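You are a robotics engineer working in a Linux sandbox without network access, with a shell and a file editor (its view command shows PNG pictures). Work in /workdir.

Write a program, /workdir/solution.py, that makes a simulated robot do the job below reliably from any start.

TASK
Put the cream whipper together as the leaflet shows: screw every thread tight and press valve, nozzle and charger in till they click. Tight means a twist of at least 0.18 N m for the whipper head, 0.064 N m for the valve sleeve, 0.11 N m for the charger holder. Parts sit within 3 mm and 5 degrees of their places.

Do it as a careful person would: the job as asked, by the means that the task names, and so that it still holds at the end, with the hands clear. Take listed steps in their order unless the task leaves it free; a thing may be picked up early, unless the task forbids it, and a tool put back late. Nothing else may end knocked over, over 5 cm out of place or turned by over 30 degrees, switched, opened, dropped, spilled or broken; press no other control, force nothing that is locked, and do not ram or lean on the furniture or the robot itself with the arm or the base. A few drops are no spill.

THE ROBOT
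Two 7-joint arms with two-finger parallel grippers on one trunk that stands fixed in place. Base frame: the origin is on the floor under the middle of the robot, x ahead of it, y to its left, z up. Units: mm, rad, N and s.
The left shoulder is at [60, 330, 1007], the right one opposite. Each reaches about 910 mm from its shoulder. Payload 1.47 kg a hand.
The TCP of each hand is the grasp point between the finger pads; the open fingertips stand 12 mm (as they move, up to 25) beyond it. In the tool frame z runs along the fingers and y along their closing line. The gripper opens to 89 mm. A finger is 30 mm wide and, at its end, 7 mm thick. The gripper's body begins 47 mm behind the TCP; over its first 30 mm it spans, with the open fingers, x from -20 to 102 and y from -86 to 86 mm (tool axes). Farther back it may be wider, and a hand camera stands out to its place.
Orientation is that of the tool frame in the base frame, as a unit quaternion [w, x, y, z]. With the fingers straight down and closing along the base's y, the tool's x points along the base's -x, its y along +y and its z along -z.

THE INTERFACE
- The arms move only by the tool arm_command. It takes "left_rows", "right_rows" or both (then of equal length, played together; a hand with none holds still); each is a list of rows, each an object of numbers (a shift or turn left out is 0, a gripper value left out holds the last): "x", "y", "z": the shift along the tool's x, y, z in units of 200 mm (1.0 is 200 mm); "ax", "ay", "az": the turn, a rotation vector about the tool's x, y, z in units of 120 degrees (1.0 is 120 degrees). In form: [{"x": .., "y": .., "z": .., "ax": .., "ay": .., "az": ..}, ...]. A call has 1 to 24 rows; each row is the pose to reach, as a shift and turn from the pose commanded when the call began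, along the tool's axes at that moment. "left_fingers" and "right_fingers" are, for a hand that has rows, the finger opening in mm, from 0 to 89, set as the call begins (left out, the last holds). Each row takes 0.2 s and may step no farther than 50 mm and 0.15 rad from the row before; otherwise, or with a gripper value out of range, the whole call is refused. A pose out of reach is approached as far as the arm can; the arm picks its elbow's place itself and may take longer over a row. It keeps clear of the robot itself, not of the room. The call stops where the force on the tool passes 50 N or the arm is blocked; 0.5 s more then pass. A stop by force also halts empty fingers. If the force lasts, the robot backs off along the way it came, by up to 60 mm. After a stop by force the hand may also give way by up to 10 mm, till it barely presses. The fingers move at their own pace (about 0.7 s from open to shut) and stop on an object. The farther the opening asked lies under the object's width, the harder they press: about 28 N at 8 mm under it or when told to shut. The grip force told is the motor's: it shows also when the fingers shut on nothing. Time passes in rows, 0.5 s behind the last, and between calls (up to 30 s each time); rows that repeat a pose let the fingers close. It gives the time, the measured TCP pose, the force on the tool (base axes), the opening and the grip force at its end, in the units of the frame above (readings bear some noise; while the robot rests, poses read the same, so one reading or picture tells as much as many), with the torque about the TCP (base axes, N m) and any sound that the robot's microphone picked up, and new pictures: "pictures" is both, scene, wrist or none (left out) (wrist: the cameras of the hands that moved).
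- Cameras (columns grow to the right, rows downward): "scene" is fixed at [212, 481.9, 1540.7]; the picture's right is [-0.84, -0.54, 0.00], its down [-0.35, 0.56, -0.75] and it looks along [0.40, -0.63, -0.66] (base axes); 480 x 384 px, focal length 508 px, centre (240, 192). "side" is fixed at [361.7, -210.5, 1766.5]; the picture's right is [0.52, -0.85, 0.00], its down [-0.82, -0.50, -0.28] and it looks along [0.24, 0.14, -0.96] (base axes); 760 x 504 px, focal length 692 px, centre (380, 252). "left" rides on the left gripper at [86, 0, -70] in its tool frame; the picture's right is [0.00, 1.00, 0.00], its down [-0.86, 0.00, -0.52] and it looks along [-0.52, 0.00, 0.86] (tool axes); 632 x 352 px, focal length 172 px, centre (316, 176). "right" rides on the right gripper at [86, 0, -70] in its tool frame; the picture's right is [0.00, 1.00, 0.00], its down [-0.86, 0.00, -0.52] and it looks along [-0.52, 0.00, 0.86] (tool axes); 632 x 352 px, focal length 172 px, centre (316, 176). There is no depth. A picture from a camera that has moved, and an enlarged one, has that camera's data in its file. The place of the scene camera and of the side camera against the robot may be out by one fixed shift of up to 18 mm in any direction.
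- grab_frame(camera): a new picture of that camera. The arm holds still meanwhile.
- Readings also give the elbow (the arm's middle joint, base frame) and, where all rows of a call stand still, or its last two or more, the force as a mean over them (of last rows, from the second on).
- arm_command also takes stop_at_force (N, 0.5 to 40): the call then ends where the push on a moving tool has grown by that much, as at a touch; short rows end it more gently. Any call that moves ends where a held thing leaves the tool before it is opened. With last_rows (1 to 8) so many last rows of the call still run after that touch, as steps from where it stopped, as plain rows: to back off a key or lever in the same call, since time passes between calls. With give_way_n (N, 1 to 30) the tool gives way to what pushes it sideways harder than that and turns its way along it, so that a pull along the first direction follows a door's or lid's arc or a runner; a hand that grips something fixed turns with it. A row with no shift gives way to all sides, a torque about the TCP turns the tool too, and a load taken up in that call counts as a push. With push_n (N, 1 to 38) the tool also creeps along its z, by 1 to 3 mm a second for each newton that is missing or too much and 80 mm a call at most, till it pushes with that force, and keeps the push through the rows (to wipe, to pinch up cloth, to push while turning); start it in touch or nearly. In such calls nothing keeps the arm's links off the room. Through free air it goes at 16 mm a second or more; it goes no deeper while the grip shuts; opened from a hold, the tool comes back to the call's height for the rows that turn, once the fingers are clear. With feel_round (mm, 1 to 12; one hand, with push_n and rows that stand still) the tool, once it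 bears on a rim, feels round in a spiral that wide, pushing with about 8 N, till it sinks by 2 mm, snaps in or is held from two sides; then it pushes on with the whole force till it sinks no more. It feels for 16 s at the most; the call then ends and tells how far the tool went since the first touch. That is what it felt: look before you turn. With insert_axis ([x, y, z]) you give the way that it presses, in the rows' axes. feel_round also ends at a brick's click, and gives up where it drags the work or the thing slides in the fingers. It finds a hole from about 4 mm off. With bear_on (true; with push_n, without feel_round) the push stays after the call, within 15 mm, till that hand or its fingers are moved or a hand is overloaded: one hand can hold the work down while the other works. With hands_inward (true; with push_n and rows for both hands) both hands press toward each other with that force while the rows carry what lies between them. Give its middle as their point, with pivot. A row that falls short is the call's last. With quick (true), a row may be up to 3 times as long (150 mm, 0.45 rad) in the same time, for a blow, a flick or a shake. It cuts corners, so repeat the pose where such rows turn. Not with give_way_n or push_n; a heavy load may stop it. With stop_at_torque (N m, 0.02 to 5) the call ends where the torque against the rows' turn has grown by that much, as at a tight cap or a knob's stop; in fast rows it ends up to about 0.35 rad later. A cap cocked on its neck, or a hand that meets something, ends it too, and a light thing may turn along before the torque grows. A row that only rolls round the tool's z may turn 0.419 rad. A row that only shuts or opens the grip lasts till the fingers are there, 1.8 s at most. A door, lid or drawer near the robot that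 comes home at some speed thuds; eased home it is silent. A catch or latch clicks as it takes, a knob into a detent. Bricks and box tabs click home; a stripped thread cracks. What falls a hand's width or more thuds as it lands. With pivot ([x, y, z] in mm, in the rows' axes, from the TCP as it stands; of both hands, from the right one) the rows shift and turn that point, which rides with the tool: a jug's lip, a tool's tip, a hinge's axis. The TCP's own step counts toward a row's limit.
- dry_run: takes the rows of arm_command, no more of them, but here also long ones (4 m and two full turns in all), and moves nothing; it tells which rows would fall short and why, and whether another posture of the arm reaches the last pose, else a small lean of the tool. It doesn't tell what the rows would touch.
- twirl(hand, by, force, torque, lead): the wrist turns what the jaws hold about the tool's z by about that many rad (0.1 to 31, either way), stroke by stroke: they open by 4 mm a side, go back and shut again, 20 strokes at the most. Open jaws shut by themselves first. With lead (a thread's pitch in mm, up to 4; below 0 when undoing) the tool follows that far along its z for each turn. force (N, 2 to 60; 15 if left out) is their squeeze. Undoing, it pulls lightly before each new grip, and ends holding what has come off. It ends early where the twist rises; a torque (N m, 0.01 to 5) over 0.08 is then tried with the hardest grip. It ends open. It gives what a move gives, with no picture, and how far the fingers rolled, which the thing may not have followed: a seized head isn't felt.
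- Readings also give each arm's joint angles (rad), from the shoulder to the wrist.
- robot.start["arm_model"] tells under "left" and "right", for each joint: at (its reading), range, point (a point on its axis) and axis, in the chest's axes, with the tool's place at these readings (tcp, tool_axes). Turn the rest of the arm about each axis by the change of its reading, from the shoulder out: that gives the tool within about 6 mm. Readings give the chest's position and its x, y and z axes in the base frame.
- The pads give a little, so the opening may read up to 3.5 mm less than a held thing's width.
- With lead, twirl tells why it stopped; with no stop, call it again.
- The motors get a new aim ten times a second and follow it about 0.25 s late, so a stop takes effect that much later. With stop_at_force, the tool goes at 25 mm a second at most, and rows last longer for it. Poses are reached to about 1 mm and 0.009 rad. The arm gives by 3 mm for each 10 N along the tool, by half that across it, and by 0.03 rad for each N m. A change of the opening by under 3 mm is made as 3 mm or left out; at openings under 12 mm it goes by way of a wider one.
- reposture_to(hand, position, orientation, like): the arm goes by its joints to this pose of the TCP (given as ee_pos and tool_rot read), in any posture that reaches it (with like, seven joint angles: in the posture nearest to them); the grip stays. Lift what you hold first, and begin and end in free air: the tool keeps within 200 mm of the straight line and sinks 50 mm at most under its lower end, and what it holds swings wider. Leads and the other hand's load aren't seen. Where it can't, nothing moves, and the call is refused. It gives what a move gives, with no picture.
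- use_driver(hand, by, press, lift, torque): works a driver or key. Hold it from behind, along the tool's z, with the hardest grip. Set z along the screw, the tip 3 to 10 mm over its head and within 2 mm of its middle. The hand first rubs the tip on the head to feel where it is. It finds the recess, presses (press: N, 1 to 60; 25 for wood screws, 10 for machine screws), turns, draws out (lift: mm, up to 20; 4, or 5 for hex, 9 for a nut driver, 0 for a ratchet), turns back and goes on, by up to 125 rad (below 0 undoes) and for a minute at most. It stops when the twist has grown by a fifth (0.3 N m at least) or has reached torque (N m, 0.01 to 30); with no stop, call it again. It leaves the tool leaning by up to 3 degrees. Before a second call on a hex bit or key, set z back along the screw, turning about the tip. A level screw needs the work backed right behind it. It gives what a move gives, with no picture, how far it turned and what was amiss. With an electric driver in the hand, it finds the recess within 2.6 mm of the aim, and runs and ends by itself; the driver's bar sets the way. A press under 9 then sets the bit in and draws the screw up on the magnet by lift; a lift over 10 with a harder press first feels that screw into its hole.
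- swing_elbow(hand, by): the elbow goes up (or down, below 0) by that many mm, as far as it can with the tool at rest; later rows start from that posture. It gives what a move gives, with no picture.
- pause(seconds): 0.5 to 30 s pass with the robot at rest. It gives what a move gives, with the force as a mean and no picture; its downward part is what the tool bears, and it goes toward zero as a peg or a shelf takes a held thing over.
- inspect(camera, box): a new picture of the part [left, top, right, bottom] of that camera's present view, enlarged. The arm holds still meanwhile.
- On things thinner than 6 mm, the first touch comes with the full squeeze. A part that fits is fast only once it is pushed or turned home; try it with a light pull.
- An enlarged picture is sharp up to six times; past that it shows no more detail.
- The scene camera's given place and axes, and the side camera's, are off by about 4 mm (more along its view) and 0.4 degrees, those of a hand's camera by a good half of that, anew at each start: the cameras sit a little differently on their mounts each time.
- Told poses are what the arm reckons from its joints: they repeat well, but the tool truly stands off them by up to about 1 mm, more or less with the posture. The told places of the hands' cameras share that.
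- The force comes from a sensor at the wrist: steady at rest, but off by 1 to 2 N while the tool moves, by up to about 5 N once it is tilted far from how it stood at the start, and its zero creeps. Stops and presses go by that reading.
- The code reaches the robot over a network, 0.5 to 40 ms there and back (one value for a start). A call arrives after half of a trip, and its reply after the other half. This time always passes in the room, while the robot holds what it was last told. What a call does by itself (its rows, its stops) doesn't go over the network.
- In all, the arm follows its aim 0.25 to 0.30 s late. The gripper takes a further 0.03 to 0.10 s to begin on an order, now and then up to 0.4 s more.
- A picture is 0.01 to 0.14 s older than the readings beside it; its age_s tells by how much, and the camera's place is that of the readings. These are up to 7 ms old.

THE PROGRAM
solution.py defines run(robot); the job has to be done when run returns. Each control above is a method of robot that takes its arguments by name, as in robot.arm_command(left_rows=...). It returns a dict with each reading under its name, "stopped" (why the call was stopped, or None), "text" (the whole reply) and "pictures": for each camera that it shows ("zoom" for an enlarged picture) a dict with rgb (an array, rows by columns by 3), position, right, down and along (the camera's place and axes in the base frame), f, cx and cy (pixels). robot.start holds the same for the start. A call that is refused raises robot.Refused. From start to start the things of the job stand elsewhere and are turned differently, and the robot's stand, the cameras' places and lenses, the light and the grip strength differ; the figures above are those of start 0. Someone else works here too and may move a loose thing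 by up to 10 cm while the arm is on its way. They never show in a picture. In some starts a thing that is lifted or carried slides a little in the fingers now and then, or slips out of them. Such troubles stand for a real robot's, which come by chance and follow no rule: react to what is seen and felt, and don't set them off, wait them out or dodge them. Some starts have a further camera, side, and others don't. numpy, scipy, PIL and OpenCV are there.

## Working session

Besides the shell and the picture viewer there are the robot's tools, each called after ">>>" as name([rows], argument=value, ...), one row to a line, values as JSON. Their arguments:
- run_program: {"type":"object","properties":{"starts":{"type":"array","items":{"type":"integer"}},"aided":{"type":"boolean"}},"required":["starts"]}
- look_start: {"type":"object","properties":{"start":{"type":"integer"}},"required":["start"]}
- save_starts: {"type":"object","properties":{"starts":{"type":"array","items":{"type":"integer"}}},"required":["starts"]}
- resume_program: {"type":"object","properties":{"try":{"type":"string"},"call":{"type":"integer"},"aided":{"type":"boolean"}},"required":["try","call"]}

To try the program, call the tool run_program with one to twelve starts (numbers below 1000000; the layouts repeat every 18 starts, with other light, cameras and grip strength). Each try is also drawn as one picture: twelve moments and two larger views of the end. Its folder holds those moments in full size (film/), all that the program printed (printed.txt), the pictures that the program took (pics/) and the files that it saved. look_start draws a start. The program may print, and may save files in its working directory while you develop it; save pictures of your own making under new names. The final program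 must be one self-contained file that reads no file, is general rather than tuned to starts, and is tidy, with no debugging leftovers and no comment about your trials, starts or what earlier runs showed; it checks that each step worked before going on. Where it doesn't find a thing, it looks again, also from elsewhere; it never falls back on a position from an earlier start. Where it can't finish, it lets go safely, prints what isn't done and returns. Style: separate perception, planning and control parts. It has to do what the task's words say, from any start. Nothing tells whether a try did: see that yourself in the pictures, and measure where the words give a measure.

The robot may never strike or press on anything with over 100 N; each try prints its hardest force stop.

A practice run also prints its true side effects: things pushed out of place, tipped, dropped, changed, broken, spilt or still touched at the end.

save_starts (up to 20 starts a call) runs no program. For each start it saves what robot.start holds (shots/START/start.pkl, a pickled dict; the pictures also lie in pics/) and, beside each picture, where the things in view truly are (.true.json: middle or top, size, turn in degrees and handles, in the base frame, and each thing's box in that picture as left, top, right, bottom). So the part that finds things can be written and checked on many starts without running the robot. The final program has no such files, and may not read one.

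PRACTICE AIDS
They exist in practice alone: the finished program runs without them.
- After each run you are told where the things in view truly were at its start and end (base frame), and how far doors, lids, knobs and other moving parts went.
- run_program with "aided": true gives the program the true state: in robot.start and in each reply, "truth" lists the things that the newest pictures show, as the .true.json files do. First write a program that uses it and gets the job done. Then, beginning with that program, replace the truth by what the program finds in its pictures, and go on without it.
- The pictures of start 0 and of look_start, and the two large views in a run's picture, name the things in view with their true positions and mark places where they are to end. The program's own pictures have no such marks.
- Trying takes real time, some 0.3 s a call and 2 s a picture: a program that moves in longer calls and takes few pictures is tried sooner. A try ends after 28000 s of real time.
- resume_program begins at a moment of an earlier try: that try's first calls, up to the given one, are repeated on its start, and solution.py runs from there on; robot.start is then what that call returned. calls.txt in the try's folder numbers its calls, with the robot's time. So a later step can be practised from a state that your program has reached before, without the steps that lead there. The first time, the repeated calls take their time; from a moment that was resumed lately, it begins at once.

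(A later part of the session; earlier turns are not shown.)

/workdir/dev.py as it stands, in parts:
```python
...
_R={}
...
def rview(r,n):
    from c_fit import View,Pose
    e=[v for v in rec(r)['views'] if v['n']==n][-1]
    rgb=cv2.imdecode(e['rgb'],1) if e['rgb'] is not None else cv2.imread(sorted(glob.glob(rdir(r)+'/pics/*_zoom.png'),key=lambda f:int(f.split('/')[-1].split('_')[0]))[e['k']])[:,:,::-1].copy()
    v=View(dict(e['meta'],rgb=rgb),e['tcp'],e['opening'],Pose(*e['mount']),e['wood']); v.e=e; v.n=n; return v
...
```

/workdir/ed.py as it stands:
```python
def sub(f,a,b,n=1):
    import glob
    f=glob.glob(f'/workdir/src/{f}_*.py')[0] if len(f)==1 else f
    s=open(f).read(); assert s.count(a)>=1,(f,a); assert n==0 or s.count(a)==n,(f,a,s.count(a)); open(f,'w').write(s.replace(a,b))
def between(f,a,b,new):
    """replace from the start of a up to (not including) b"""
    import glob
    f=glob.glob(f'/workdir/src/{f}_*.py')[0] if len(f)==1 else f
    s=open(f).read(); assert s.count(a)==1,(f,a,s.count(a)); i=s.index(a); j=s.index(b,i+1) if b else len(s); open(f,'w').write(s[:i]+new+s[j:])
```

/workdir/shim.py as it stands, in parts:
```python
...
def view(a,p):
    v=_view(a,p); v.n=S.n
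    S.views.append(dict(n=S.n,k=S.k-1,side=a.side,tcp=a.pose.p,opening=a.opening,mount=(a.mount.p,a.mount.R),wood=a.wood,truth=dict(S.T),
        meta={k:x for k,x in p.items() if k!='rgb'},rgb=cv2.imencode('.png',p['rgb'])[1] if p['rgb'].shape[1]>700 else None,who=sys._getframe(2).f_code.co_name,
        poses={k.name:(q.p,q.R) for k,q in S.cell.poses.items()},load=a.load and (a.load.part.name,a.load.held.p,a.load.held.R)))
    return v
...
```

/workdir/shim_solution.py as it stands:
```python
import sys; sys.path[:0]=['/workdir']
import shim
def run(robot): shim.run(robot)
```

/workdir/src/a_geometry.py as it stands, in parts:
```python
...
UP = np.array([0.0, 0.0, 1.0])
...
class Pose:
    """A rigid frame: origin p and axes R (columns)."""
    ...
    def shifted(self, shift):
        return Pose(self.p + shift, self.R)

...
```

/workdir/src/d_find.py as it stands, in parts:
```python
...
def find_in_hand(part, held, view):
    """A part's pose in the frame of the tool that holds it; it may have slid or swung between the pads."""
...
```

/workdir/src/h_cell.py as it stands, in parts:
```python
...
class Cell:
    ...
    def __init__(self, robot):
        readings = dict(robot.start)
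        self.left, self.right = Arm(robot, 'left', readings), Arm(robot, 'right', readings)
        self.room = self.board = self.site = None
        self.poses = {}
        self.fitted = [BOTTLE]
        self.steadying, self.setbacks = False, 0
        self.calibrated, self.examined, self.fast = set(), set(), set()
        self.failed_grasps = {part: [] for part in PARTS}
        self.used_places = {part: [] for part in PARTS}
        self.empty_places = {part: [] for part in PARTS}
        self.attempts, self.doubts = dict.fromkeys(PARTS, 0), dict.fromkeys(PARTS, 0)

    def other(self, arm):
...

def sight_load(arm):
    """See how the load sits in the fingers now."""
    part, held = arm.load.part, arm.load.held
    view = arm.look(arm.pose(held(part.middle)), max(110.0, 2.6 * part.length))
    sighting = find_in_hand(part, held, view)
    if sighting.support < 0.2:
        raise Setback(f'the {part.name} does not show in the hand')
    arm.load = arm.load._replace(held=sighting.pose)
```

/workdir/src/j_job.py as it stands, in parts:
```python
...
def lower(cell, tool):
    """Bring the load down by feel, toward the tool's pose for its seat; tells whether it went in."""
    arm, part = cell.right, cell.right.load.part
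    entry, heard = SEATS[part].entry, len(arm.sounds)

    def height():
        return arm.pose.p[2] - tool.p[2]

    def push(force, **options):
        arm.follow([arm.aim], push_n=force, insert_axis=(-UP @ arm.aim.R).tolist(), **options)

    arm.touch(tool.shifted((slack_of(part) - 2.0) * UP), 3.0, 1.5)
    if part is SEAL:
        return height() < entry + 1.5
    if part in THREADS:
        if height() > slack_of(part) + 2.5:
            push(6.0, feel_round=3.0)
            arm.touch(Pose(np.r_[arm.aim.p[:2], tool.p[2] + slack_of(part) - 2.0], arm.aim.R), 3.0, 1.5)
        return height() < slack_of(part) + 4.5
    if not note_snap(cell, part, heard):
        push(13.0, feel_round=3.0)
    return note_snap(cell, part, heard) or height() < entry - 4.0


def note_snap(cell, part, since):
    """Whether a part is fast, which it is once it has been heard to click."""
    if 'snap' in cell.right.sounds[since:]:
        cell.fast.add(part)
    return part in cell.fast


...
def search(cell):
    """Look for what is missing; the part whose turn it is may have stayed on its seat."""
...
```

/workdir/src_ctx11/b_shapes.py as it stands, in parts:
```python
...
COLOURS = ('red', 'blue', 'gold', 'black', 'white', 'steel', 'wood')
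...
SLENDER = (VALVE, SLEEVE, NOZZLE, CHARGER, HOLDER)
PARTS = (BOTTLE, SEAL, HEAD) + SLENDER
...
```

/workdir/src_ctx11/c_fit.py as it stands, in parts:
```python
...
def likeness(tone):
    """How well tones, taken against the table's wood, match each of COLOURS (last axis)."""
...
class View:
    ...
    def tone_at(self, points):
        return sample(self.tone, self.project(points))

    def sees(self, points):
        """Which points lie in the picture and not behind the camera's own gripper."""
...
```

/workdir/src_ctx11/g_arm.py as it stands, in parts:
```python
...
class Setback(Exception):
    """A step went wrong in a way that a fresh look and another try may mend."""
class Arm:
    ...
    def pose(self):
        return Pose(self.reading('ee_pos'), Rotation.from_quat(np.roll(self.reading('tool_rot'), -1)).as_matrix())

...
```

View /workdir/view/a.png

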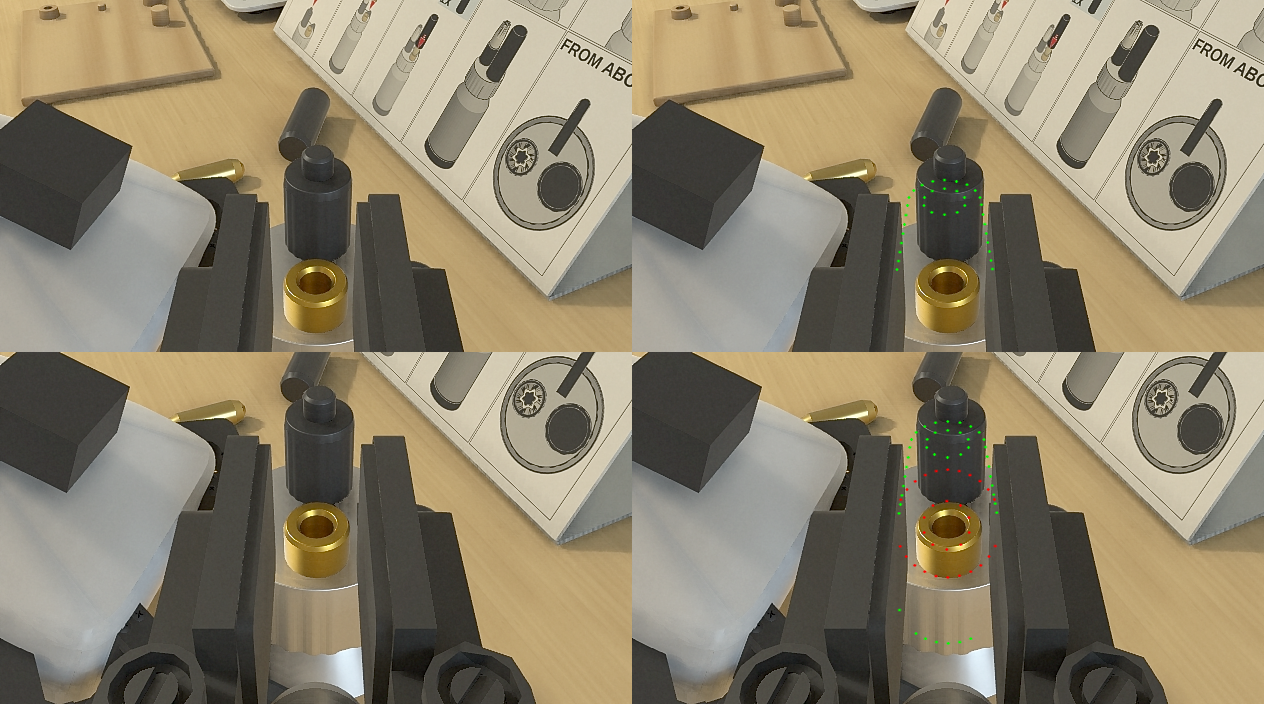

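```bash
cd /workdir && cat > ihs.py <<'E'
import glob,re,numpy as np,collections
D=collections.defaultdict(list)
for f in sorted(glob.glob('runs/0[45]*/log.txt')):
    if int(f[5:8])<44: continue
    for l in open(f):
        m=re.search(r'#(\d+) +inhand s([\d.]+) (\w+) at .*tilt(\d+) .*ERR\[(.*?)\] t(\d+).*moved \[(.*?)\] ([\d.]+)deg',l)
        if m: D[m[3]].append((float(m[2]),np.linalg.norm(np.array(m[5].split(),float)),abs(int(m[4])-int(m[6])),float(m[8]),np.linalg.norm(np.array(m[7].split(),float)),f[5:-8]+':'+m[1]))
for k,v in D.items():
    s=np.array([x[0] for x in v]); print(k,len(v),np.percentile(s,[0,2,5,25,50,95]).round(2))
    for x in sorted(v):
        if x[1]>4 or x[2]>6 or x[0]<np.percentile(s,3) or x[3]>12: print('   s%.2f err%.1f dt%d swung%.0f moved%.0f %s'%x)
E
python ihs.py; sed -n '/^def support/,/^def /p' src/c_fit.py; sed -n '/^def edge_strengths/,/^def /p' src/c_fit.py; sed -n '/^def likeness/,/^class /p' src/c_fit.py | head -30
```

```text
seal 75 [0.92 0.93 0.93 0.94 0.95 0.96]
   s0.92 err0.5 dt3 swung0 moved0 052_start79:242
head 76 [0.59 0.6  0.62 0.7  0.73 0.8 ]
   s0.59 err0.6 dt0 swung0 moved0 044_start53:213
   s0.60 err1.1 dt0 swung0 moved1 052_start79:267
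   s0.61 err0.8 dt0 swung0 moved1 044_start51:216
valve 71 [0.55 0.58 0.59 0.64 0.7  0.79]
   s0.55 err2.9 dt2 swung0 moved2 045_start56:486
   s0.58 err2.3 dt0 swung0 moved1 052_start75:337
   s0.58 err4.7 dt1 swung0 moved1 045_start63:316
sleeve 68 [0.3  0.4  0.41 0.47 0.5  0.56]
   s0.30 err15.0 dt45 swung0 moved10 044_start50:424
   s0.40 err3.8 dt0 swung0 moved1 052_start68:407
   s0.49 err1.6 dt4 swung51 moved10 059_start124:393
nozzle 69 [0.25 0.33 0.39 0.5  0.55 0.68]
   s0.25 err1.0 dt1 swung0 moved0 044_start45:573
   s0.30 err39.7 dt10 swung47 moved1 059_start118:496
   s0.55 err4.7 dt10 swung0 moved3 058_start110:609
   s0.59 err5.4 dt2 swung0 moved1 045_start63:482
   s0.69 err1.4 dt10 swung0 moved1 056_start100:617
charger 66 [0.69 0.71 0.71 0.76 0.81 0.89]
   s0.69 err1.4 dt0 swung0 moved2 055_start94:383
   s0.72 err5.0 dt0 swung0 moved8 045_start66:605
   s0.88 err5.6 dt1 swung0 moved1 045_start63:514
holder 72 [0.43 0.47 0.52 0.56 0.58 0.64]
   s0.43 err1.3 dt5 swung0 moved1 045_start57:508
   s0.46 err1.8 dt3 swung0 moved1 044_start47:577
   s0.49 err5.7 dt1 swung0 moved7 044_start54:569
   s0.54 err5.3 dt0 swung0 moved1 044_start54:578
   s0.55 err5.0 dt1 swung0 moved0 044_start54:587
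   s0.56 err4.1 dt2 swung0 moved3 055_start87:547
   s0.59 err4.1 dt0 swung0 moved3 059_start124:573
def support(shape, pose, views, blockers=(), spacing=1.5):
    """From 0 to 1: how well the pictures bear out the shape's edges and colours at a pose."""
    marks, count = [], 0
    for view in views:
        whole = shape.outline(pose, view.camera.p, spacing)
        outline = visible(whole, view, blockers)
        if len(outline.points) > 3:
            count += len(whole.points)
            edge = np.tanh(edge_strengths(view, outline, np.linspace(-0.6, 0.6, 5)).max(axis=1) / 0.8)
            inner, outer = (likeness(view.tone_at(outline.points + side * outline.outward)) for side in (-2.2, 2.2))
            own = np.where(outline.crease, 1.0, (inner - outer)[np.arange(len(edge)), outline.colour])
            marks.append(np.sqrt(edge) * (0.25 + 0.75 * ramp(own, 0.0, 0.6)) * ramp(edge, 0.05, 0.25))
    marks = np.concatenate(marks) if marks else np.zeros(1)
    return float(marks.sum() / max(len(marks), 0.5 * count, 1.0))
def edge_strengths(view, outline, offsets):
    """For each outline point, how much like its edge the picture looks at each outward offset (mm)."""
    pixel = np.linalg.norm(outline.points - view.camera.p, axis=1)[:, None, None] / view.f
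    width = np.maximum(1.7 * pixel, 0.3) * outline.outward[:, None]
    places = outline.points[:, None] + offsets[:, None] * outline.outward[:, None]
    inner, outer = (np.mean([view.tone_at(places + side * width + shift * outline.tangents[:, None])
                             for shift in (-0.7, 0.0, 0.7)], axis=0) for side in (-1, 1))
    step = np.linalg.norm((inner - outer) / (0.25, 0.3, 0.7), axis=-1)
    own = np.take_along_axis(likeness(inner) - likeness(outer), outline.colour[:, None, None], -1)[..., 0]
    own = np.where(outline.crease[:, None], np.abs(own), own)
    return step * (0.6 + np.clip(own, -0.4, 0.6))


def settle(outlines, views, centre, reach, slack, drift):
def likeness(tone):
    """How well tones, taken against the table's wood, match each of COLOURS (last axis)."""
    warm, yellow, bright = np.moveaxis(tone, -1, 0)
    red, blue = ramp(warm, 0.2, 0.6), ramp(-warm - yellow, 0.75, 1.25)
    gold = ramp(yellow, 0.07, 0.3) * (1 - red)
    grey = ramp(-warm - yellow, 0.12, 0.42) * (1 - blue)
    wood = (1 - red) * (1 - blue) * (1 - gold) * (1 - grey)
    return np.stack([red, blue, gold, grey * ramp(-bright, -0.1, 0.5), grey * ramp(bright, -0.3, 0.3),
                     grey * ramp(bright, -1.0, -0.5), wood], -1)


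class View:
```

```bash
cd /workdir && cat > lw.py <<'E'
import glob,re,numpy as np,collections
D=collections.defaultdict(list)
for f in sorted(glob.glob('runs/0[45]*/log.txt')):
    if int(f[5:8])<44: continue
    part=None
    for l in open(f):
        m=re.search(r'inhand s[\d.]+ (\w+)',l); part=m[1] if m else part
        m=re.search(r'#(\d+) +lower (\w+) off \[(.*?)\]',l)
        if m: o=np.array(m[3].split(),float); D[part].append((o[2],np.hypot(*o[:2]),m[2],f[5:-8]+':'+m[1]))
for k,v in D.items():
    print(k,len(v),'z',np.percentile([x[0] for x in v],[0,2,5,50,95,100]).round(1),'xy',np.percentile([x[1] for x in v],[50,95,98,100]).round(1),[(round(x[0],1),round(x[1],1),x[2],x[3]) for x in sorted(v)[:2]])
E
python lw.py | sed 's/np.float64//g'; cat > fl.py <<'E'
import sys,glob,re
from dev import *
from j_job import *
import collections
N={p.name:p for p in PARTS}; D=collections.defaultdict(list)
def fill(part,pose,view):
    pts=pose(np.linspace(0.1,0.9,17)[:,None]*part.length*UP); pts=pts[view.sees(pts)]
    return likeness(view.tone_at(pts))[:,COLOURS.index(part.colour)].mean() if len(pts) else 0.
for f in sorted(glob.glob('runs/0[45]*/log.txt')):
    if int(f[5:8])<44: continue
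    r=f.split('/')[1]
    for l in open(f):
        m=re.search(r'#(\d+) +inhand s([\d.]+) (\w+) .*moved \[(.*?)\] ([\d.]+)deg (\d+)',l)
        if m and N[m[3]] in SLENDER:
            try: v=rview(r,int(m[6]))
            except Exception as e: continue
            part=N[m[3]]; held=Pose(*v.e['load'][1:]).shifted(np.array(m[4].split(),float))
            if float(m[5])>3 or float(m[2])<0.38: held=find_in_hand(part,Pose(*v.e['load'][1:]),v).pose
            D[m[3]].append((round(float(fill(part,v.tool*held,v)),2),float(m[2]),r+':'+m[6]))
    import dev; dev._R.clear()
for k,v in D.items(): print(k,len(v),np.percentile([x[0] for x in v],[5,25,50]).round(2),sorted(v)[:5])
E
timeout 570 python fl.py
```

```text
seal 75 z [1.3 1.9 2.4 4.1 6.4 7.5] xy [0.4 0.9 1.1 1.2] [((1.3), (0.1), 'True', '044_start44:288'), ((1.9), (0.2), 'True', '045_start58:168')]
head 73 z [ 8.2  8.5  8.8  9.4 10.2 11.4] xy [0.5 0.9 2.2 3.5] [((8.2), (0.3), 'True', '055_start94:169'), ((8.4), (0.8), 'True', '052_start75:250')]
valve 71 z [-5.4 -3.9 -3.1 -2.2  1.   4.3] xy [0.6 2.7 3.6 6.4] [((-5.4), (3.3), 'True', '045_start63:379'), ((-4.1), (3.9), 'True', '044_start48:406')]
sleeve 68 z [1.7 2.4 2.5 4.  4.7 6.4] xy [0.6 2.  2.7 5. ] [((1.7), (5.0), 'True', '045_start63:409'), ((2.4), (0.5), 'True', '055_start96:471')]
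nozzle 69 z [-9.2 -3.1 -2.3 -1.   0.1  1.9] xy [1.1 3.  4.3 6.4] [((-9.2), (6.4), 'True', '059_start118:499'), ((-3.6), (2.1), 'True', '045_start63:485')]
charger 66 z [-4.8 -4.2 -3.2 -1.9 -1.1  0.7] xy [0.8 3.3 4.5 4.8] [((-4.8), (4.3), 'True', '045_start63:517'), ((-4.6), (4.6), 'True', '045_start66:608')]
holder 72 z [ 3.4  4.5  4.9  5.7  9.2 68.3] xy [0.8 3.3 5.3 8.7] [((3.4), (5.1), 'True', '044_start44:740'), ((4.2), (2.8), 'True', '045_start57:513')]
valve 71 [0.04 0.15 0.23] [(0.0, 0.59, '055_start95:342'), (0.02, 0.55, '045_start56:486'), (0.03, 0.59, '059_start113:342'), (0.03, 0.73, '055_start89:342'), (0.04, 0.62, '045_start64:345')]
sleeve 68 [0.47 0.53 0.56] [(0.37, 0.43, '052_start75:363'), (0.45, 0.48, '059_start113:368'), (0.47, 0.48, '059_start117:374'), (0.47, 0.56, '055_start93:370'), (0.48, 0.45, '044_start52:377')]
nozzle 69 [0.16 0.47 0.63] [(0.0, 0.3, '059_start118:496'), (0.08, 0.38, '058_start112:520'), (0.15, 0.25, '044_start45:573'), (0.16, 0.46, '056_start99:609'), (0.16, 0.54, '056_start108:640')]
charger 66 [0.8  0.82 0.83] [(0.77, 0.71, '056_start106:580'), (0.8, 0.85, '059_start123:568'), (0.8, 0.89, '052_start74:478'), (0.8, 0.89, '056_start100:653'), (0.81, 0.75, '044_start49:512')]
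holder 72 [0.29 0.35 0.4 ] [(0.25, 0.49, '044_start54:569'), (0.27, 0.54, '044_start54:578'), (0.27, 0.56, '059_start123:702'), (0.28, 0.55, '044_start54:587'), (0.29, 0.57, '052_start75:514')]
```

```bash
cd /workdir && cat > e.py <<'E'
from ed import *
sub('h','''def sight_load(arm):
    """See how the load sits in the fingers now."""
''','''def sight_load(cell, arm):
    """See how the load sits in the fingers now; the first two holds in which it shows poorly are given up."""
''')
sub('h','''    if sighting.support < 0.2:
        raise Setback(f'the {part.name} does not show in the hand')
''','''    if sighting.support < (0.36 if cell.poor_holds[part] < 2 else 0.2):
        cell.poor_holds[part] += 1
        raise Setback(f'the {part.name} does not show well in the hand')
''')
sub('h','''        self.attempts, self.doubts = dict.fromkeys(PARTS, 0), dict.fromkeys(PARTS, 0)
''','''        self.attempts, self.doubts, self.poor_holds = (dict.fromkeys(PARTS, 0) for _ in range(3))
''')
sub('j','sight_load(arm)','sight_load(cell, arm)')
sub('j','''    return note_snap(cell, part, heard) or height() < entry - 4.0
''','''    return note_snap(cell, part, heard) or -7.0 < height() < entry - 4.0
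''')
E
python e.py; L(){ awk -v a=$2 -v b=$3 '{n=substr($2,2)+0} n>=a && n<=b' runs/059_start$1/log.txt | grep -v " -$" | cut -c1-170; }; L 113 104 140; awk '$1>=113 && $1<=115 || $1==125' runs/059_start113/trace.txt | cut -c1-200;  L 115 418 428; L 115 535 560;  L 122 228 320; L 123 585 640
```

```text
  144 #106   see valve at [539.4  98.4 796.8] tilt90 az-45 ERR[-0.6  0.4 -0.2] t90 s1.03 [104, 106]
  150 #110   see nozzle at [443.8  78.9 788.9] tilt90 az93 ERR[-0.2 -0.1  0.9] t90 s0.95 [108, 110]
  150 #110 PICK right nozzle cost1.4 open44 lean0
  153 #113   confirm nozzle at [443.7  78.9 788.9] tilt90 az92 ERR[-0.3 -0.1  0.9] t90
  157 #115 >> Setback: the fingers met something on their way to the nozzle.
  165 #120   see nozzle at [443.5  78.9 788.9] tilt90 az94 ERR[-0.5 -0.1  0.9] t90 s0.93 [118, 120]
  165 #120 PICK right nozzle cost1.2 open49 lean0
  171 #123   confirm nozzle at [444.2  78.8 788.9] tilt90 az94 ERR[ 0.2 -0.2  0.9] t90
  175 #125 >> Setback: the fingers met something on their way to the nozzle.
  186 #130   see nozzle at [444.   78.5 788.9] tilt90 az92 ERR[-0.  -0.5  0.9] t90 s0.94 [128, 130]
  186 #130 PICK right nozzle cost1.5 open49 lean0
  195 #135   confirm nozzle at [444.   78.5 788.9] tilt90 az92 ERR[ 0.  -0.5  0.9] t90
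  201 #139   holds w36.0 f27.4
  201 #139 PUT [500.  58. 799.]
114 154.1 r arm_c go<pick<relay p[443.9  79.  843.6] b3 l0 dq0.14 F[ 0.1  0.1 -0.5] Tz0.000 w43.5/0.1   
115 157.2 r arm_c touch<pick<relay p[443.7  79.2 814. ] b3 l0 dq0.13 F[-0.2 -0.4  0.1] Tz-0.010 w43.5/0.4  the force on the tool changed by as much as was asked  
125 175.1 r arm_c touch<pick<relay p[444.4  79.1 813.7] b184 l0 dq0.24 F[ 0.3 -0.1  0.2] Tz0.000 w48.4/0.2  the force on the tool changed by as much as was asked  
  676 #419   holds w13.2 f26.9
  685 #421   heard thud in ['take_route', 'travel', 'put_on']
  685 #421   STOP stopped in row 8 (right hand): the held thing left the tool ['take_route', 'travel', 'put_on']
  686 #422 >> Setback: stopped in row 8 (right hand): the held thing left the tool.
  698 #428   see valve NONE [425, 428]
  884 #539   see nozzle at [610.9 -20.4 789. ] tilt90 az1 ERR[-0.1 -0.4  1. ] t90 s1.00 [536, 539]
  884 #539 PICK right nozzle cost0.0 open31 lean0
  890 #543   confirm nozzle at [610.8 -20.2 789. ] tilt90 az1 ERR[-0.2 -0.2  1. ] t90
  894 #545 >> Setback: the fingers met something on their way to the nozzle.
  902 #550   see nozzle at [610.7 -20.3 789. ] tilt90 az0 ERR[-0.3 -0.3  1. ] t90 s1.02 [548, 550]
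  902 #550 PICK right nozzle cost1.0 open31 lean10
  904 #552   confirm nozzle at [610.6 -20.  789. ] tilt90 az1 ERR[-0.4 -0.   1. ] t90
  910 #556   holds w16.4 f23.7
  921 #559   whipper s0.06 head at [ 586.2 -336.3  920.1] tilt0 az-95 ERR[ 0.2 -0.3  0.1] t0 dyaw2
  921 #560   inhand s0.69 nozzle at [ 570.6 -406.9  997.4] tilt0 az85 ERR[-0.4  0.1 -0.6] t0 moved [-0.2 -0.   0.3] 0.1deg 560
  370 #230   confirm seal at [740.9 -31.3 785. ] tilt0 az2 ERR[-0.1 -0.3 -0. ] t0
  377 #234   holds w25.7 f4.6
  377 #234   route 4 5s [735.7 -33.5 832.3] [ 579.5 -330.4  961.5]
  384 #235   STOP stopped in row 20 (right hand): the held thing left the tool ['take_route', 'travel', 'put_on']
  385 #236 >> Setback: stopped in row 20 (right hand): the held thing left the tool.
  391 #241   see seal at [ 741.1 -370.5  785. ] tilt0 az-0 ERR[ 0.1 -0.5  0. ] t0 s1.02 [239, 241]
  396 #245   see seal at [ 741.3 -370.3  785. ] tilt0 az0 ERR[ 0.3 -0.3  0. ] t0 s1.01 [243, 245]
  396 #245 PICK right seal cost0.0 open55 lean0
  400 #248   confirm seal at [ 741.2 -370.2  785. ] tilt0 az0 ERR[ 0.2 -0.2  0. ] t0
  407 #252   holds w25.7 f4.6
  410 #254   whipper s0.64 bottle at [ 627.7 -288.9  847.5] tilt0 az0 ERR[0.7 0.1 0.5] t0
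  410 #255   inhand s0.95 seal at [ 581.6 -328.7  935.7] tilt0 az45 ERR[-0.4 -0.7 -0.3] t0 moved [-0.5 -0.1  0.3] 0.1deg 255
  416 #257   lower True off [-0.4  0.2  2.7]
  422 #263   see seal at [ 627.4 -288.1  914.3] tilt2 az46 ERR[-0.6 -0.1  1.3] t0 s1.01 [261, 263]
  422 #263   whipper s0.46 bottle at [ 627.3 -289.1  847.5] tilt0 az0 ERR[ 0.3 -0.1 -0.5] t0
  422 #263 >> The seal is fitted.
  430 #267   see head at [ 683.  -107.3  800. ] tilt0 az-45 ERR[ 0.  -0.3 -0. ] t0 dyaw0 s1.03 [265, 267]
  430 #267 PICK right head cost0.0 open69 lean0
  435 #270   confirm head at [ 682.9 -106.8  800. ] tilt0 az-44 ERR[-0.1  0.2 -0. ] t0 dyaw1
  442 #274   holds w55.9 f25.4
  448 #276   whipper s0.73 bottle at [ 627.5 -288.7  847.5] tilt0 az0 ERR[ 0.5  0.3 -0.5] t0
  448 #277   inhand s0.66 head at [ 582.7 -313.8  949.6] tilt0 az-49 ERR[-0.3  0.2 -0.4] t3 dyaw-1 moved [ 0.9 -0.2  3.7] 0.2deg 277
  448 #277 >> Setback: the head cannot be fitted as it is held.
  448 #277 PUT [ 697.5 -374.   794. ]
  468 #286   see head at [ 703.4 -380.4  800. ] tilt0 az-134 ERR[-0.6 -0.4 -0. ] t0 dyaw0 s1.01 [284, 286]
  468 #286 PICK right head cost0.0 open69 lean0
  478 #291   confirm head at [ 703.8 -379.9  800. ] tilt0 az-133 ERR[-0.2  0.1 -0. ] t0 dyaw1
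  486 #296 >> Setback: the head has slipped out of the fingers.
  488 #298   STOP stopped in row 1 (right hand): the held thing left the tool ['go', 'get_clear', 'recover']
  494 #303   see head at [ 702.3 -382.1  800. ] tilt0 az-138 ERR[ 0.3 -0.1  0. ] t0 dyaw-2 s1.07 [301, 303]
  494 #303 PICK right head cost0.0 open69 lean0
  501 #306   confirm head at [ 702.3 -382.   800. ] tilt0 az-138 ERR[ 0.3  0.  -0. ] t0 dyaw-2
  508 #310   holds w56.9 f27.7
  511 #312   whipper s0.70 bottle at [ 628.1 -288.6  847.5] tilt0 az0 ERR[ 1.1  0.4 -0.5] t0
  511 #313   inhand s0.76 head at [ 595.2 -331.7  953.8] tilt1 az-84 ERR[ 0.2  0.3 -0.2] t0 dyaw1 moved [-0.2 -0.1  0.1] 0.5deg 313
  520 #315   lower True off [-0.7  0.3  9.1]
  899 #585   see holder at [624.8 -61.1 793.4] tilt90 az-0 ERR[-0.2 -1.1 -0.6] t90 s0.97 [581, 583, 585]
  899 #585 PICK right holder cost0.3 open35 lean0
  904 #588   confirm holder at [624.8 -61.  793.4] tilt90 az-0 ERR[-0.2 -1.  -0.6] t90
  910 #592   holds w26.4 f23.7
  916 #593   STOP stopped in row 20 (right hand): the held thing left the tool ['take_route', 'travel', 'put_on']
  918 #594 >> Setback: stopped in row 20 (right hand): the held thing left the tool.
  921 #597   route 3 8s [ 558.3 -461.7  873.9] [ 665.  -217.8  873.8]
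  933 #600   route 3 9s [ 665.  -218.   873.6] [ 520.6 -404.8  846.9]
  948 #604   see holder at [ 637.9 -368.4  793.4] tilt90 az8 ERR[-0.1 -0.4 -0.6] t90 s0.98 [597, 600, 604]
  948 #604 PICK right holder cost1.1 open40 lean10
  957 #607   confirm holder at [ 637.9 -368.4  793.4] tilt90 az8 ERR[-0.1 -0.4 -0.6] t90
  963 #611   holds w26.0 f24.2
  969 #612   heard thud, thud in ['take_route', 'travel', 'put_on']
  969 #612   STOP stopped in row 24 (right hand): the held thing left the tool ['take_route', 'travel', 'put_on']
  971 #613 >> Setback: stopped in row 24 (right hand): the held thing left the tool.
  978 #618   see holder NONE [616, 618]
  985 #623   see holder NONE [620, 623]
  985 #623 >> Setback: the holder is not where it was.
  993 #627   whipper s0.61 head at [ 583.4 -337.4  920. ] tilt0 az-98 ERR[-0.6 -0.4  0. ] t0 dyaw-2
  993 #627   see holder NONE [625, 627]
 1001 #631   whipper s0.61 head at [ 583.1 -338.7  920. ] tilt0 az-98 ERR[-0.9 -2.7  0. ] t0 dyaw-2
 1001 #631   see holder at [ 515.3 -288.4  793.3] tilt90 az-130 ERR[ 28.3 405.6  -0.7] t90 s0.53 [629, 631]
 1001 #631 SURVEY
```

```bash
cd /workdir; cp shim_solution.py solution.py; python -c "import shim"
```

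```text
(no output)
```

>>> run_program(starts=[125,126,127,128,129,130,131,132,133,134,135,136], aided=true)

```text
start 125: the program ran to its end; ended at 1173 s after 701 calls; force stops 0; side effects: none; picture: runs/060_start125/film.png
truly, at the start (base frame, mm): whipper bottle middle [646.0, -125.0, 847.0], turned -110.0 degrees; red seal middle [504.0, -60.0, 785.0], turned 132.0 degrees; whipper head middle [657.0, 260.0, 800.0], turned 28.0 degrees; blue valve middle [497.0, 254.0, 787.0], turned 69.0 degrees; valve sleeve middle [717.0, 5.0, 791.0], turned -164.0 degrees; star nozzle middle [571.0, -46.0, 788.0], turned 53.0 degrees; cream charger middle [558.0, -120.0, 789.0], turned -145.0 degrees; charger holder middle [502.0, 71.0, 799.0], turned 147.0 degrees; whipper parts board middle [608.0, 107.0, 794.0], turned -86.0 degrees
truly, at the end (base frame, mm): whipper bottle middle [576.0, -338.0, 847.0], turned -120.0 degrees; red seal middle [576.0, -337.0, 913.0], turned 136.0 degrees; whipper head middle [585.0, -339.0, 920.0], turned -94.0 degrees; blue valve middle [577.0, -322.0, 941.0], turned -105.0 degrees; valve sleeve middle [577.0, -322.0, 946.0], turned -81.0 degrees; star nozzle middle [577.0, -322.0, 974.0], turned -68.0 degrees; cream charger middle [575.0, -353.0, 964.0], turned 54.0 degrees; charger holder middle [575.0, -353.0, 966.0], turned -49.0 degrees
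truly, parts that move: kitchen scale tare button slides from 0 (shut) to 2 (open) mm: -0 at the start, -0 to -0 on the way, -0 at the end; blender speed dial turns from 0 (shut) to 135 (open) degrees: 0 at the start, 0 to 0 on the way, 0 at the end; pulse button slides from 0 (shut) to 3 (open) mm: -0 at the start, -0 to -0 on the way, -0 at the end

start 126: the program ran to its end; ended at 1212 s after 705 calls; force stops 0; side effects: none; picture: runs/060_start126/film.png
truly, at the start (base frame, mm): whipper bottle middle [659.0, -172.0, 847.0], turned -69.0 degrees; red seal middle [489.0, -59.0, 785.0], turned 77.0 degrees; whipper head middle [666.0, -51.0, 802.0], turned -10.0 degrees; blue valve middle [707.0, 148.0, 787.0], turned 72.0 degrees; valve sleeve middle [546.0, -48.0, 791.0], turned -157.0 degrees; star nozzle middle [686.0, 213.0, 788.0], turned 165.0 degrees; cream charger middle [561.0, 47.0, 799.0], turned 178.0 degrees; charger holder middle [647.0, 53.0, 804.0], turned -111.0 degrees; whipper parts board middle [595.0, 75.0, 794.0], turned -90.0 degrees
truly, at the end (base frame, mm): whipper bottle middle [577.0, -337.0, 847.0], turned -73.0 degrees; red seal middle [577.0, -337.0, 913.0], turned 80.0 degrees; whipper head middle [585.0, -334.0, 920.0], turned -74.0 degrees; blue valve middle [572.0, -321.0, 941.0], turned -74.0 degrees; valve sleeve middle [572.0, -321.0, 946.0], turned -97.0 degrees; star nozzle middle [572.0, -321.0, 974.0], turned -107.0 degrees; cream charger middle [581.0, -351.0, 964.0], turned -94.0 degrees; charger holder middle [581.0, -351.0, 966.0], turned -160.0 degrees
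truly, parts that move: kitchen scale tare button slides from 0 (shut) to 2 (open) mm: -0 at the start, -0 to -0 on the way, -0 at the end; blender speed dial turns from 0 (shut) to 135 (open) degrees: 0 at the start, 0 to 0 on the way, 0 at the end; pulse button slides from 0 (shut) to 3 (open) mm: -0 at the start, -0 to -0 on the way, -0 at the end

start 127: the program ran to its end; ended at 1163 s after 664 calls; force stops 0; side effects: none; picture: runs/060_start127/film.png
truly, at the start (base frame, mm): whipper bottle middle [708.0, -292.0, 847.0], turned -96.0 degrees; red seal middle [531.0, -135.0, 785.0], turned -108.0 degrees; whipper head middle [686.0, -177.0, 800.0], turned 105.0 degrees; blue valve middle [600.0, -190.0, 787.0], turned 88.0 degrees; valve sleeve middle [693.0, 129.0, 791.0], turned 126.0 degrees; star nozzle middle [609.0, 109.0, 788.0], turned 143.0 degrees; cream charger middle [542.0, 27.0, 789.0], turned 171.0 degrees; charger holder middle [726.0, 74.0, 803.0], turned 98.0 degrees
truly, at the end (base frame, mm): whipper bottle middle [627.0, -292.0, 847.0], turned -93.0 degrees; red seal middle [628.0, -293.0, 913.0], turned -177.0 degrees; whipper head middle [636.0, -291.0, 920.0], turned -83.0 degrees; blue valve middle [625.0, -276.0, 941.0], turned -49.0 degrees; valve sleeve middle [625.0, -276.0, 946.0], turned -161.0 degrees; star nozzle middle [625.0, -276.0, 974.0], turned -104.0 degrees; cream charger middle [629.0, -307.0, 964.0], turned -115.0 degrees; charger holder middle [629.0, -307.0, 966.0], turned 75.0 degrees
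truly, parts that move: kitchen scale tare button slides from 0 (shut) to 2 (open) mm: -0 at the start, -0 to -0 on the way, -0 at the end; blender speed dial turns from 0 (shut) to 135 (open) degrees: 0 at the start, 0 to 0 on the way, 0 at the end; pulse button slides from 0 (shut) to 3 (open) mm: -0 at the start, -0 to -0 on the way, -0 at the end

start 128: the program ran to its end; ended at 575 s after 325 calls; force stops 0; side effects: none; picture: runs/060_start128/film.png
truly, at the start (base frame, mm): whipper bottle middle [611.0, -212.0, 847.0], turned -86.0 degrees; red seal middle [491.0, -156.0, 785.0], turned 5.0 degrees; whipper head middle [612.0, -6.0, 810.0], turned 124.0 degrees; blue valve middle [466.0, 182.0, 787.0], turned 81.0 degrees; valve sleeve middle [671.0, -85.0, 791.0], turned 152.0 degrees; star nozzle middle [465.0, 89.0, 798.0], turned -19.0 degrees; cream charger middle [553.0, 183.0, 789.0], turned -9.0 degrees; charger holder middle [660.0, 106.0, 793.0], turned -13.0 degrees; whipper parts board middle [545.0, 25.0, 794.0], turned -90.0 degrees
truly, at the end (base frame, mm): whipper bottle middle [524.0, -364.0, 847.0], turned -32.0 degrees; red seal middle [524.0, -363.0, 913.0], turned 81.0 degrees; whipper head middle [532.0, -365.0, 920.0], turned -96.0 degrees; blue valve middle [570.0, -355.0, 787.0], turned 115.0 degrees; valve sleeve middle [671.0, -85.0, 791.0], turned 152.0 degrees; star nozzle middle [468.0, 57.0, 798.0], turned -116.0 degrees; cream charger middle [514.0, 11.0, 799.0], turned 90.0 degrees; charger holder middle [660.0, 106.0, 793.0], turned -13.0 degrees; leaflet middle [805.0, -215.0, 913.0], turned -90.0 degrees; whipper parts board middle [545.0, 25.0, 794.0], turned -90.0 degrees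; kitchen scale tare button middle [704.0, 65.0, 799.0], slid to -0.0 (shut 0.0, open 2.0); teaspoon middle [792.0, -526.0, 834.0], turned -75.0 degrees; small black cup middle [798.0, -555.0, 808.0], turned -90.0 degrees; freezer door middle [618.0, 608.0, 1265.0], turned to 0.0 degrees (shut 0.0, open 112.0); kitchen scale middle [790.0, 120.0, 789.0], turned -90.0 degrees; pineapple piece middle [910.0, -508.0, 815.0], turned 48.0 degrees
truly, parts that move: freezer door turns from 0 (shut) to 112 (open) degrees: 0 at the start, 0 to 0 on the way, 0 at the end; kitchen scale tare button slides from 0 (shut) to 2 (open) mm: -0 at the start, -0 to -0 on the way, -0 at the end; blender speed dial turns from 0 (shut) to 135 (open) degrees: 0 at the start, 0 to 0 on the way, 0 at the end; pulse button slides from 0 (shut) to 3 (open) mm: -0 at the start, -0 to -0 on the way, -0 at the end

start 129: the program ran to its end; ended at 261 s after 358 calls; force stops 0; side effects: whip valve on the floor; picture: runs/060_start129/film.png
truly, at the start (base frame, mm): whipper bottle middle [711.0, -235.0, 847.0], turned -111.0 degrees; red seal middle [662.0, -58.0, 795.0], turned 132.0 degrees; whipper head middle [664.0, -138.0, 800.0], turned 89.0 degrees; blue valve middle [511.0, 136.0, 787.0], turned 127.0 degrees; valve sleeve middle [618.0, 160.0, 791.0], turned -20.0 degrees; star nozzle middle [531.0, 66.0, 788.0], turned -8.0 degrees; cream charger middle [671.0, 179.0, 789.0], turned -131.0 degrees; charger holder middle [556.0, -113.0, 794.0], turned -127.0 degrees
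truly, at the end (base frame, mm): whipper bottle middle [626.0, -291.0, 847.0], turned -112.0 degrees; red seal middle [662.0, -58.0, 795.0], turned 132.0 degrees; whipper head middle [664.0, -138.0, 800.0], turned 89.0 degrees; blue valve middle [261.0, -110.0, 7.0], turned -34.0 degrees; valve sleeve middle [515.0, 150.0, 791.0], turned 44.0 degrees; star nozzle middle [531.0, 66.0, 788.0], turned -8.0 degrees; cream charger middle [671.0, 179.0, 789.0], turned -131.0 degrees; charger holder middle [556.0, -113.0, 794.0], turned -127.0 degrees; whipper parts board middle [645.0, 27.0, 794.0], turned -89.0 degrees; kitchen scale tare button middle [804.0, 65.0, 799.0], slid to -0.0 (shut 0.0, open 2.0)
truly, parts that move: kitchen scale tare button slides from 0 (shut) to 2 (open) mm: -0 at the start, -0 to -0 on the way, -0 at the end

start 130: the program ran to its end; ended at 925 s after 550 calls; force stops 0; side effects: none; picture: runs/060_start130/film.png
truly, at the start (base frame, mm): whipper bottle middle [620.0, -285.0, 847.0], turned -76.0 degrees; red seal middle [636.0, -163.0, 785.0], turned 90.0 degrees; whipper head middle [479.0, -123.0, 807.0], turned -8.0 degrees; blue valve middle [704.0, -163.0, 787.0], turned 74.0 degrees; valve sleeve middle [580.0, 22.0, 801.0], turned -10.0 degrees; star nozzle middle [510.0, 118.0, 788.0], turned 118.0 degrees; cream charger middle [541.0, -10.0, 799.0], turned 0.0 degrees; charger holder middle [487.0, -225.0, 794.0], turned -142.0 degrees; whipper parts board middle [572.0, -16.0, 794.0], turned -91.0 degrees
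truly, at the end (base frame, mm): whipper bottle middle [533.0, -366.0, 847.0], turned -118.0 degrees; red seal middle [534.0, -365.0, 913.0], turned 72.0 degrees; whipper head middle [542.0, -367.0, 920.0], turned -97.0 degrees; blue valve middle [535.0, -350.0, 941.0], turned -86.0 degrees; valve sleeve middle [535.0, -350.0, 946.0], turned -112.0 degrees; star nozzle middle [535.0, -350.0, 974.0], turned 18.0 degrees; cream charger middle [531.0, -380.0, 964.0], turned -106.0 degrees; charger holder middle [531.0, -380.0, 966.0], turned -22.0 degrees; freezer door middle [668.0, 558.0, 1265.0], turned to 0.0 degrees (shut 0.0, open 112.0)
truly, parts that move: freezer door turns from 0 (shut) to 112 (open) degrees: 0 at the start, 0 to 0 on the way, 0 at the end; kitchen scale tare button slides from 0 (shut) to 2 (open) mm: -0 at the start, -0 to -0 on the way, -0 at the end; blender speed dial turns from 0 (shut) to 135 (open) degrees: 0 at the start, 0 to 0 on the way, 0 at the end

start 131: the program ran to its end; ended at 1018 s after 608 calls; force stops 0; side effects: none; picture: runs/060_start131/film.png
truly, at the start (base frame, mm): whipper bottle middle [597.0, -176.0, 847.0], turned -92.0 degrees; red seal middle [518.0, -201.0, 785.0], turned -20.0 degrees; whipper head middle [630.0, 11.0, 810.0], turned -134.0 degrees; blue valve middle [631.0, 234.0, 787.0], turned 110.0 degrees; valve sleeve middle [523.0, -108.0, 791.0], turned -73.0 degrees; star nozzle middle [444.0, 79.0, 788.0], turned -178.0 degrees; cream charger middle [674.0, -72.0, 789.0], turned 147.0 degrees; charger holder middle [570.0, 236.0, 794.0], turned 71.0 degrees; whipper parts board middle [545.0, 75.0, 794.0], turned -90.0 degrees
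truly, at the end (base frame, mm): whipper bottle middle [526.0, -364.0, 847.0], turned -100.0 degrees; red seal middle [527.0, -364.0, 913.0], turned -41.0 degrees; whipper head middle [534.0, -367.0, 920.0], turned -106.0 degrees; blue valve middle [530.0, -349.0, 941.0], turned -93.0 degrees; valve sleeve middle [530.0, -349.0, 946.0], turned -105.0 degrees; star nozzle middle [530.0, -349.0, 974.0], turned -125.0 degrees; cream charger middle [522.0, -378.0, 964.0], turned -115.0 degrees; charger holder middle [522.0, -378.0, 966.0], turned 146.0 degrees
truly, parts that move: kitchen scale tare button slides from 0 (shut) to 2 (open) mm: -0 at the start, -0 to -0 on the way, -0 at the end; blender speed dial turns from 0 (shut) to 135 (open) degrees: 0 at the start, 0 to 0 on the way, 0 at the end; pulse button slides from 0 (shut) to 3 (open) mm: -0 at the start, -0 to -0 on the way, -0 at the end

start 132: the program ran to its end; ended at 1114 s after 667 calls; force stops 0; side effects: none; picture: runs/060_start132/film.png
truly, at the start (base frame, mm): whipper bottle middle [670.0, -125.0, 847.0], turned -111.0 degrees; red seal middle [560.0, -31.0, 785.0], turned 66.0 degrees; whipper head middle [528.0, 120.0, 804.0], turned 134.0 degrees; blue valve middle [750.0, 128.0, 787.0], turned -7.0 degrees; valve sleeve middle [688.0, -23.0, 791.0], turned -22.0 degrees; star nozzle middle [576.0, 259.0, 788.0], turned 96.0 degrees; cream charger middle [700.0, 267.0, 789.0], turned 145.0 degrees; charger holder middle [646.0, 157.0, 803.0], turned -113.0 degrees; whipper parts board middle [645.0, 125.0, 794.0], turned -90.0 degrees
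truly, at the end (base frame, mm): whipper bottle middle [628.0, -290.0, 847.0], turned -114.0 degrees; red seal middle [628.0, -289.0, 913.0], turned 72.0 degrees; whipper head middle [636.0, -290.0, 920.0], turned -89.0 degrees; blue valve middle [627.0, -274.0, 941.0], turned 35.0 degrees; valve sleeve middle [627.0, -274.0, 946.0], turned -86.0 degrees; star nozzle middle [627.0, -274.0, 974.0], turned -65.0 degrees; cream charger middle [628.0, -305.0, 964.0], turned -33.0 degrees; charger holder middle [628.0, -304.0, 966.0], turned -101.0 degrees
truly, parts that move: kitchen scale tare button slides from 0 (shut) to 2 (open) mm: -0 at the start, -0 to -0 on the way, -0 at the end; blender speed dial turns from 0 (shut) to 135 (open) degrees: 0 at the start, 0 to 0 on the way, 0 at the end

start 133: the program ran to its end; ended at 1241 s after 710 calls; force stops 0; side effects: none; picture: runs/060_start133/film.png
truly, at the start (base frame, mm): whipper bottle middle [625.0, -49.0, 847.0], turned -75.0 degrees; red seal middle [621.0, 66.0, 793.0], turned -4.0 degrees; whipper head middle [509.0, -66.0, 800.0], turned 162.0 degrees; blue valve middle [738.0, 184.0, 787.0], turned -56.0 degrees; valve sleeve middle [461.0, 224.0, 791.0], turned 8.0 degrees; star nozzle middle [491.0, 189.0, 788.0], turned -150.0 degrees; cream charger middle [546.0, 267.0, 799.0], turned -105.0 degrees; charger holder middle [702.0, 275.0, 793.0], turned -15.0 degrees; whipper parts board middle [595.0, 175.0, 794.0], turned -90.0 degrees
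truly, at the end (base frame, mm): whipper bottle middle [574.0, -336.0, 847.0], turned -74.0 degrees; red seal middle [575.0, -335.0, 913.0], turned -159.0 degrees; whipper head middle [583.0, -337.0, 920.0], turned -98.0 degrees; blue valve middle [577.0, -320.0, 941.0], turned 116.0 degrees; valve sleeve middle [577.0, -320.0, 946.0], turned 67.0 degrees; star nozzle middle [576.0, -320.0, 974.0], turned -76.0 degrees; cream charger middle [572.0, -350.0, 964.0], turned -85.0 degrees; charger holder middle [573.0, -350.0, 966.0], turned -19.0 degrees
truly, parts that move: kitchen scale tare button slides from 0 (shut) to 2 (open) mm: -0 at the start, -0 to -0 on the way, -0 at the end; blender speed dial turns from 0 (shut) to 135 (open) degrees: 0 at the start, 0 to 0 on the way, 0 at the end

start 134: the program ran to its end; ended at 1172 s after 690 calls; force stops 0; side effects: none; picture: runs/060_start134/film.png
truly, at the start (base frame, mm): whipper bottle middle [657.0, -213.0, 847.0], turned -80.0 degrees; red seal middle [575.0, 6.0, 791.0], turned 95.0 degrees; whipper head middle [742.0, -81.0, 806.0], turned 175.0 degrees; blue valve middle [661.0, 90.0, 797.0], turned 51.0 degrees; valve sleeve middle [742.0, -169.0, 791.0], turned -178.0 degrees; star nozzle middle [553.0, 181.0, 788.0], turned 74.0 degrees; cream charger middle [581.0, -121.0, 789.0], turned -98.0 degrees; charger holder middle [677.0, 172.0, 794.0], turned 178.0 degrees
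truly, at the end (base frame, mm): whipper bottle middle [626.0, -289.0, 847.0], turned -92.0 degrees; red seal middle [627.0, -289.0, 913.0], turned 12.0 degrees; whipper head middle [635.0, -292.0, 920.0], turned -109.0 degrees; blue valve middle [632.0, -274.0, 941.0], turned -100.0 degrees; valve sleeve middle [632.0, -274.0, 946.0], turned -112.0 degrees; star nozzle middle [632.0, -274.0, 974.0], turned -88.0 degrees; cream charger middle [621.0, -303.0, 963.0], turned -7.0 degrees; charger holder middle [621.0, -303.0, 966.0], turned -145.0 degrees
truly, parts that move: kitchen scale tare button slides from 0 (shut) to 2 (open) mm: -0 at the start, -0 to -0 on the way, -0 at the end; blender speed dial turns from 0 (shut) to 135 (open) degrees: 0 at the start, 0 to 0 on the way, 0 at the end

start 135: the program ran to its end; ended at 1235 s after 713 calls; force stops 0; side effects: none; picture: runs/060_start135/film.png
truly, at the start (base frame, mm): whipper bottle middle [665.0, -282.0, 847.0], turned -79.0 degrees; red seal middle [561.0, 106.0, 785.0], turned 144.0 degrees; whipper head middle [562.0, -231.0, 800.0], turned 82.0 degrees; blue valve middle [707.0, 126.0, 787.0], turned 140.0 degrees; valve sleeve middle [585.0, -4.0, 801.0], turned -42.0 degrees; star nozzle middle [641.0, 133.0, 788.0], turned 148.0 degrees; cream charger middle [734.0, -263.0, 789.0], turned 151.0 degrees; charger holder middle [577.0, -70.0, 803.0], turned 92.0 degrees; whipper parts board middle [625.0, -54.0, 794.0], turned -94.0 degrees
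truly, at the end (base frame, mm): whipper bottle middle [581.0, -320.0, 847.0], turned -74.0 degrees; red seal middle [581.0, -320.0, 913.0], turned 57.0 degrees; whipper head middle [589.0, -321.0, 920.0], turned -95.0 degrees; blue valve middle [582.0, -304.0, 941.0], turned -108.0 degrees; valve sleeve middle [582.0, -304.0, 946.0], turned -111.0 degrees; star nozzle middle [582.0, -304.0, 974.0], turned 105.0 degrees; cream charger middle [579.0, -334.0, 964.0], turned -4.0 degrees; charger holder middle [579.0, -334.0, 966.0], turned 38.0 degrees
truly, parts that move: kitchen scale tare button slides from 0 (shut) to 2 (open) mm: -0 at the start, -0 to -0 on the way, -0 at the end; blender speed dial turns from 0 (shut) to 135 (open) degrees: 0 at the start, 0 to 0 on the way, 0 at the end

start 136: the program ran to its end; ended at 1076 s after 650 calls; force stops 0; side effects: none; picture: runs/060_start136/film.png
truly, at the start (base frame, mm): whipper bottle middle [637.0, -69.0, 847.0], turned -90.0 degrees; red seal middle [640.0, -179.0, 785.0], turned -103.0 degrees; whipper head middle [622.0, 53.0, 800.0], turned 63.0 degrees; blue valve middle [514.0, 3.0, 787.0], turned 81.0 degrees; valve sleeve middle [459.0, 268.0, 791.0], turned -157.0 degrees; star nozzle middle [515.0, 76.0, 788.0], turned -116.0 degrees; cream charger middle [619.0, 322.0, 789.0], turned 84.0 degrees; charger holder middle [705.0, -53.0, 793.0], turned -167.0 degrees; whipper parts board middle [598.0, 192.0, 794.0], turned -96.0 degrees
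truly, at the end (base frame, mm): whipper bottle middle [575.0, -338.0, 847.0], turned -95.0 degrees; red seal middle [575.0, -337.0, 913.0], turned -16.0 degrees; whipper head middle [583.0, -340.0, 920.0], turned -102.0 degrees; blue valve middle [578.0, -322.0, 941.0], turned -91.0 degrees; valve sleeve middle [578.0, -322.0, 946.0], turned -145.0 degrees; star nozzle middle [578.0, -323.0, 974.0], turned -79.0 degrees; cream charger middle [571.0, -352.0, 964.0], turned -116.0 degrees; charger holder middle [572.0, -352.0, 966.0], turned -144.0 degrees
truly, parts that move: kitchen scale tare button slides from 0 (shut) to 2 (open) mm: -0 at the start, -0 to -0 on the way, -0 at the end; blender speed dial turns from 0 (shut) to 135 (open) degrees: 0 at the start, 0 to 0 on the way, 0 at the end
```

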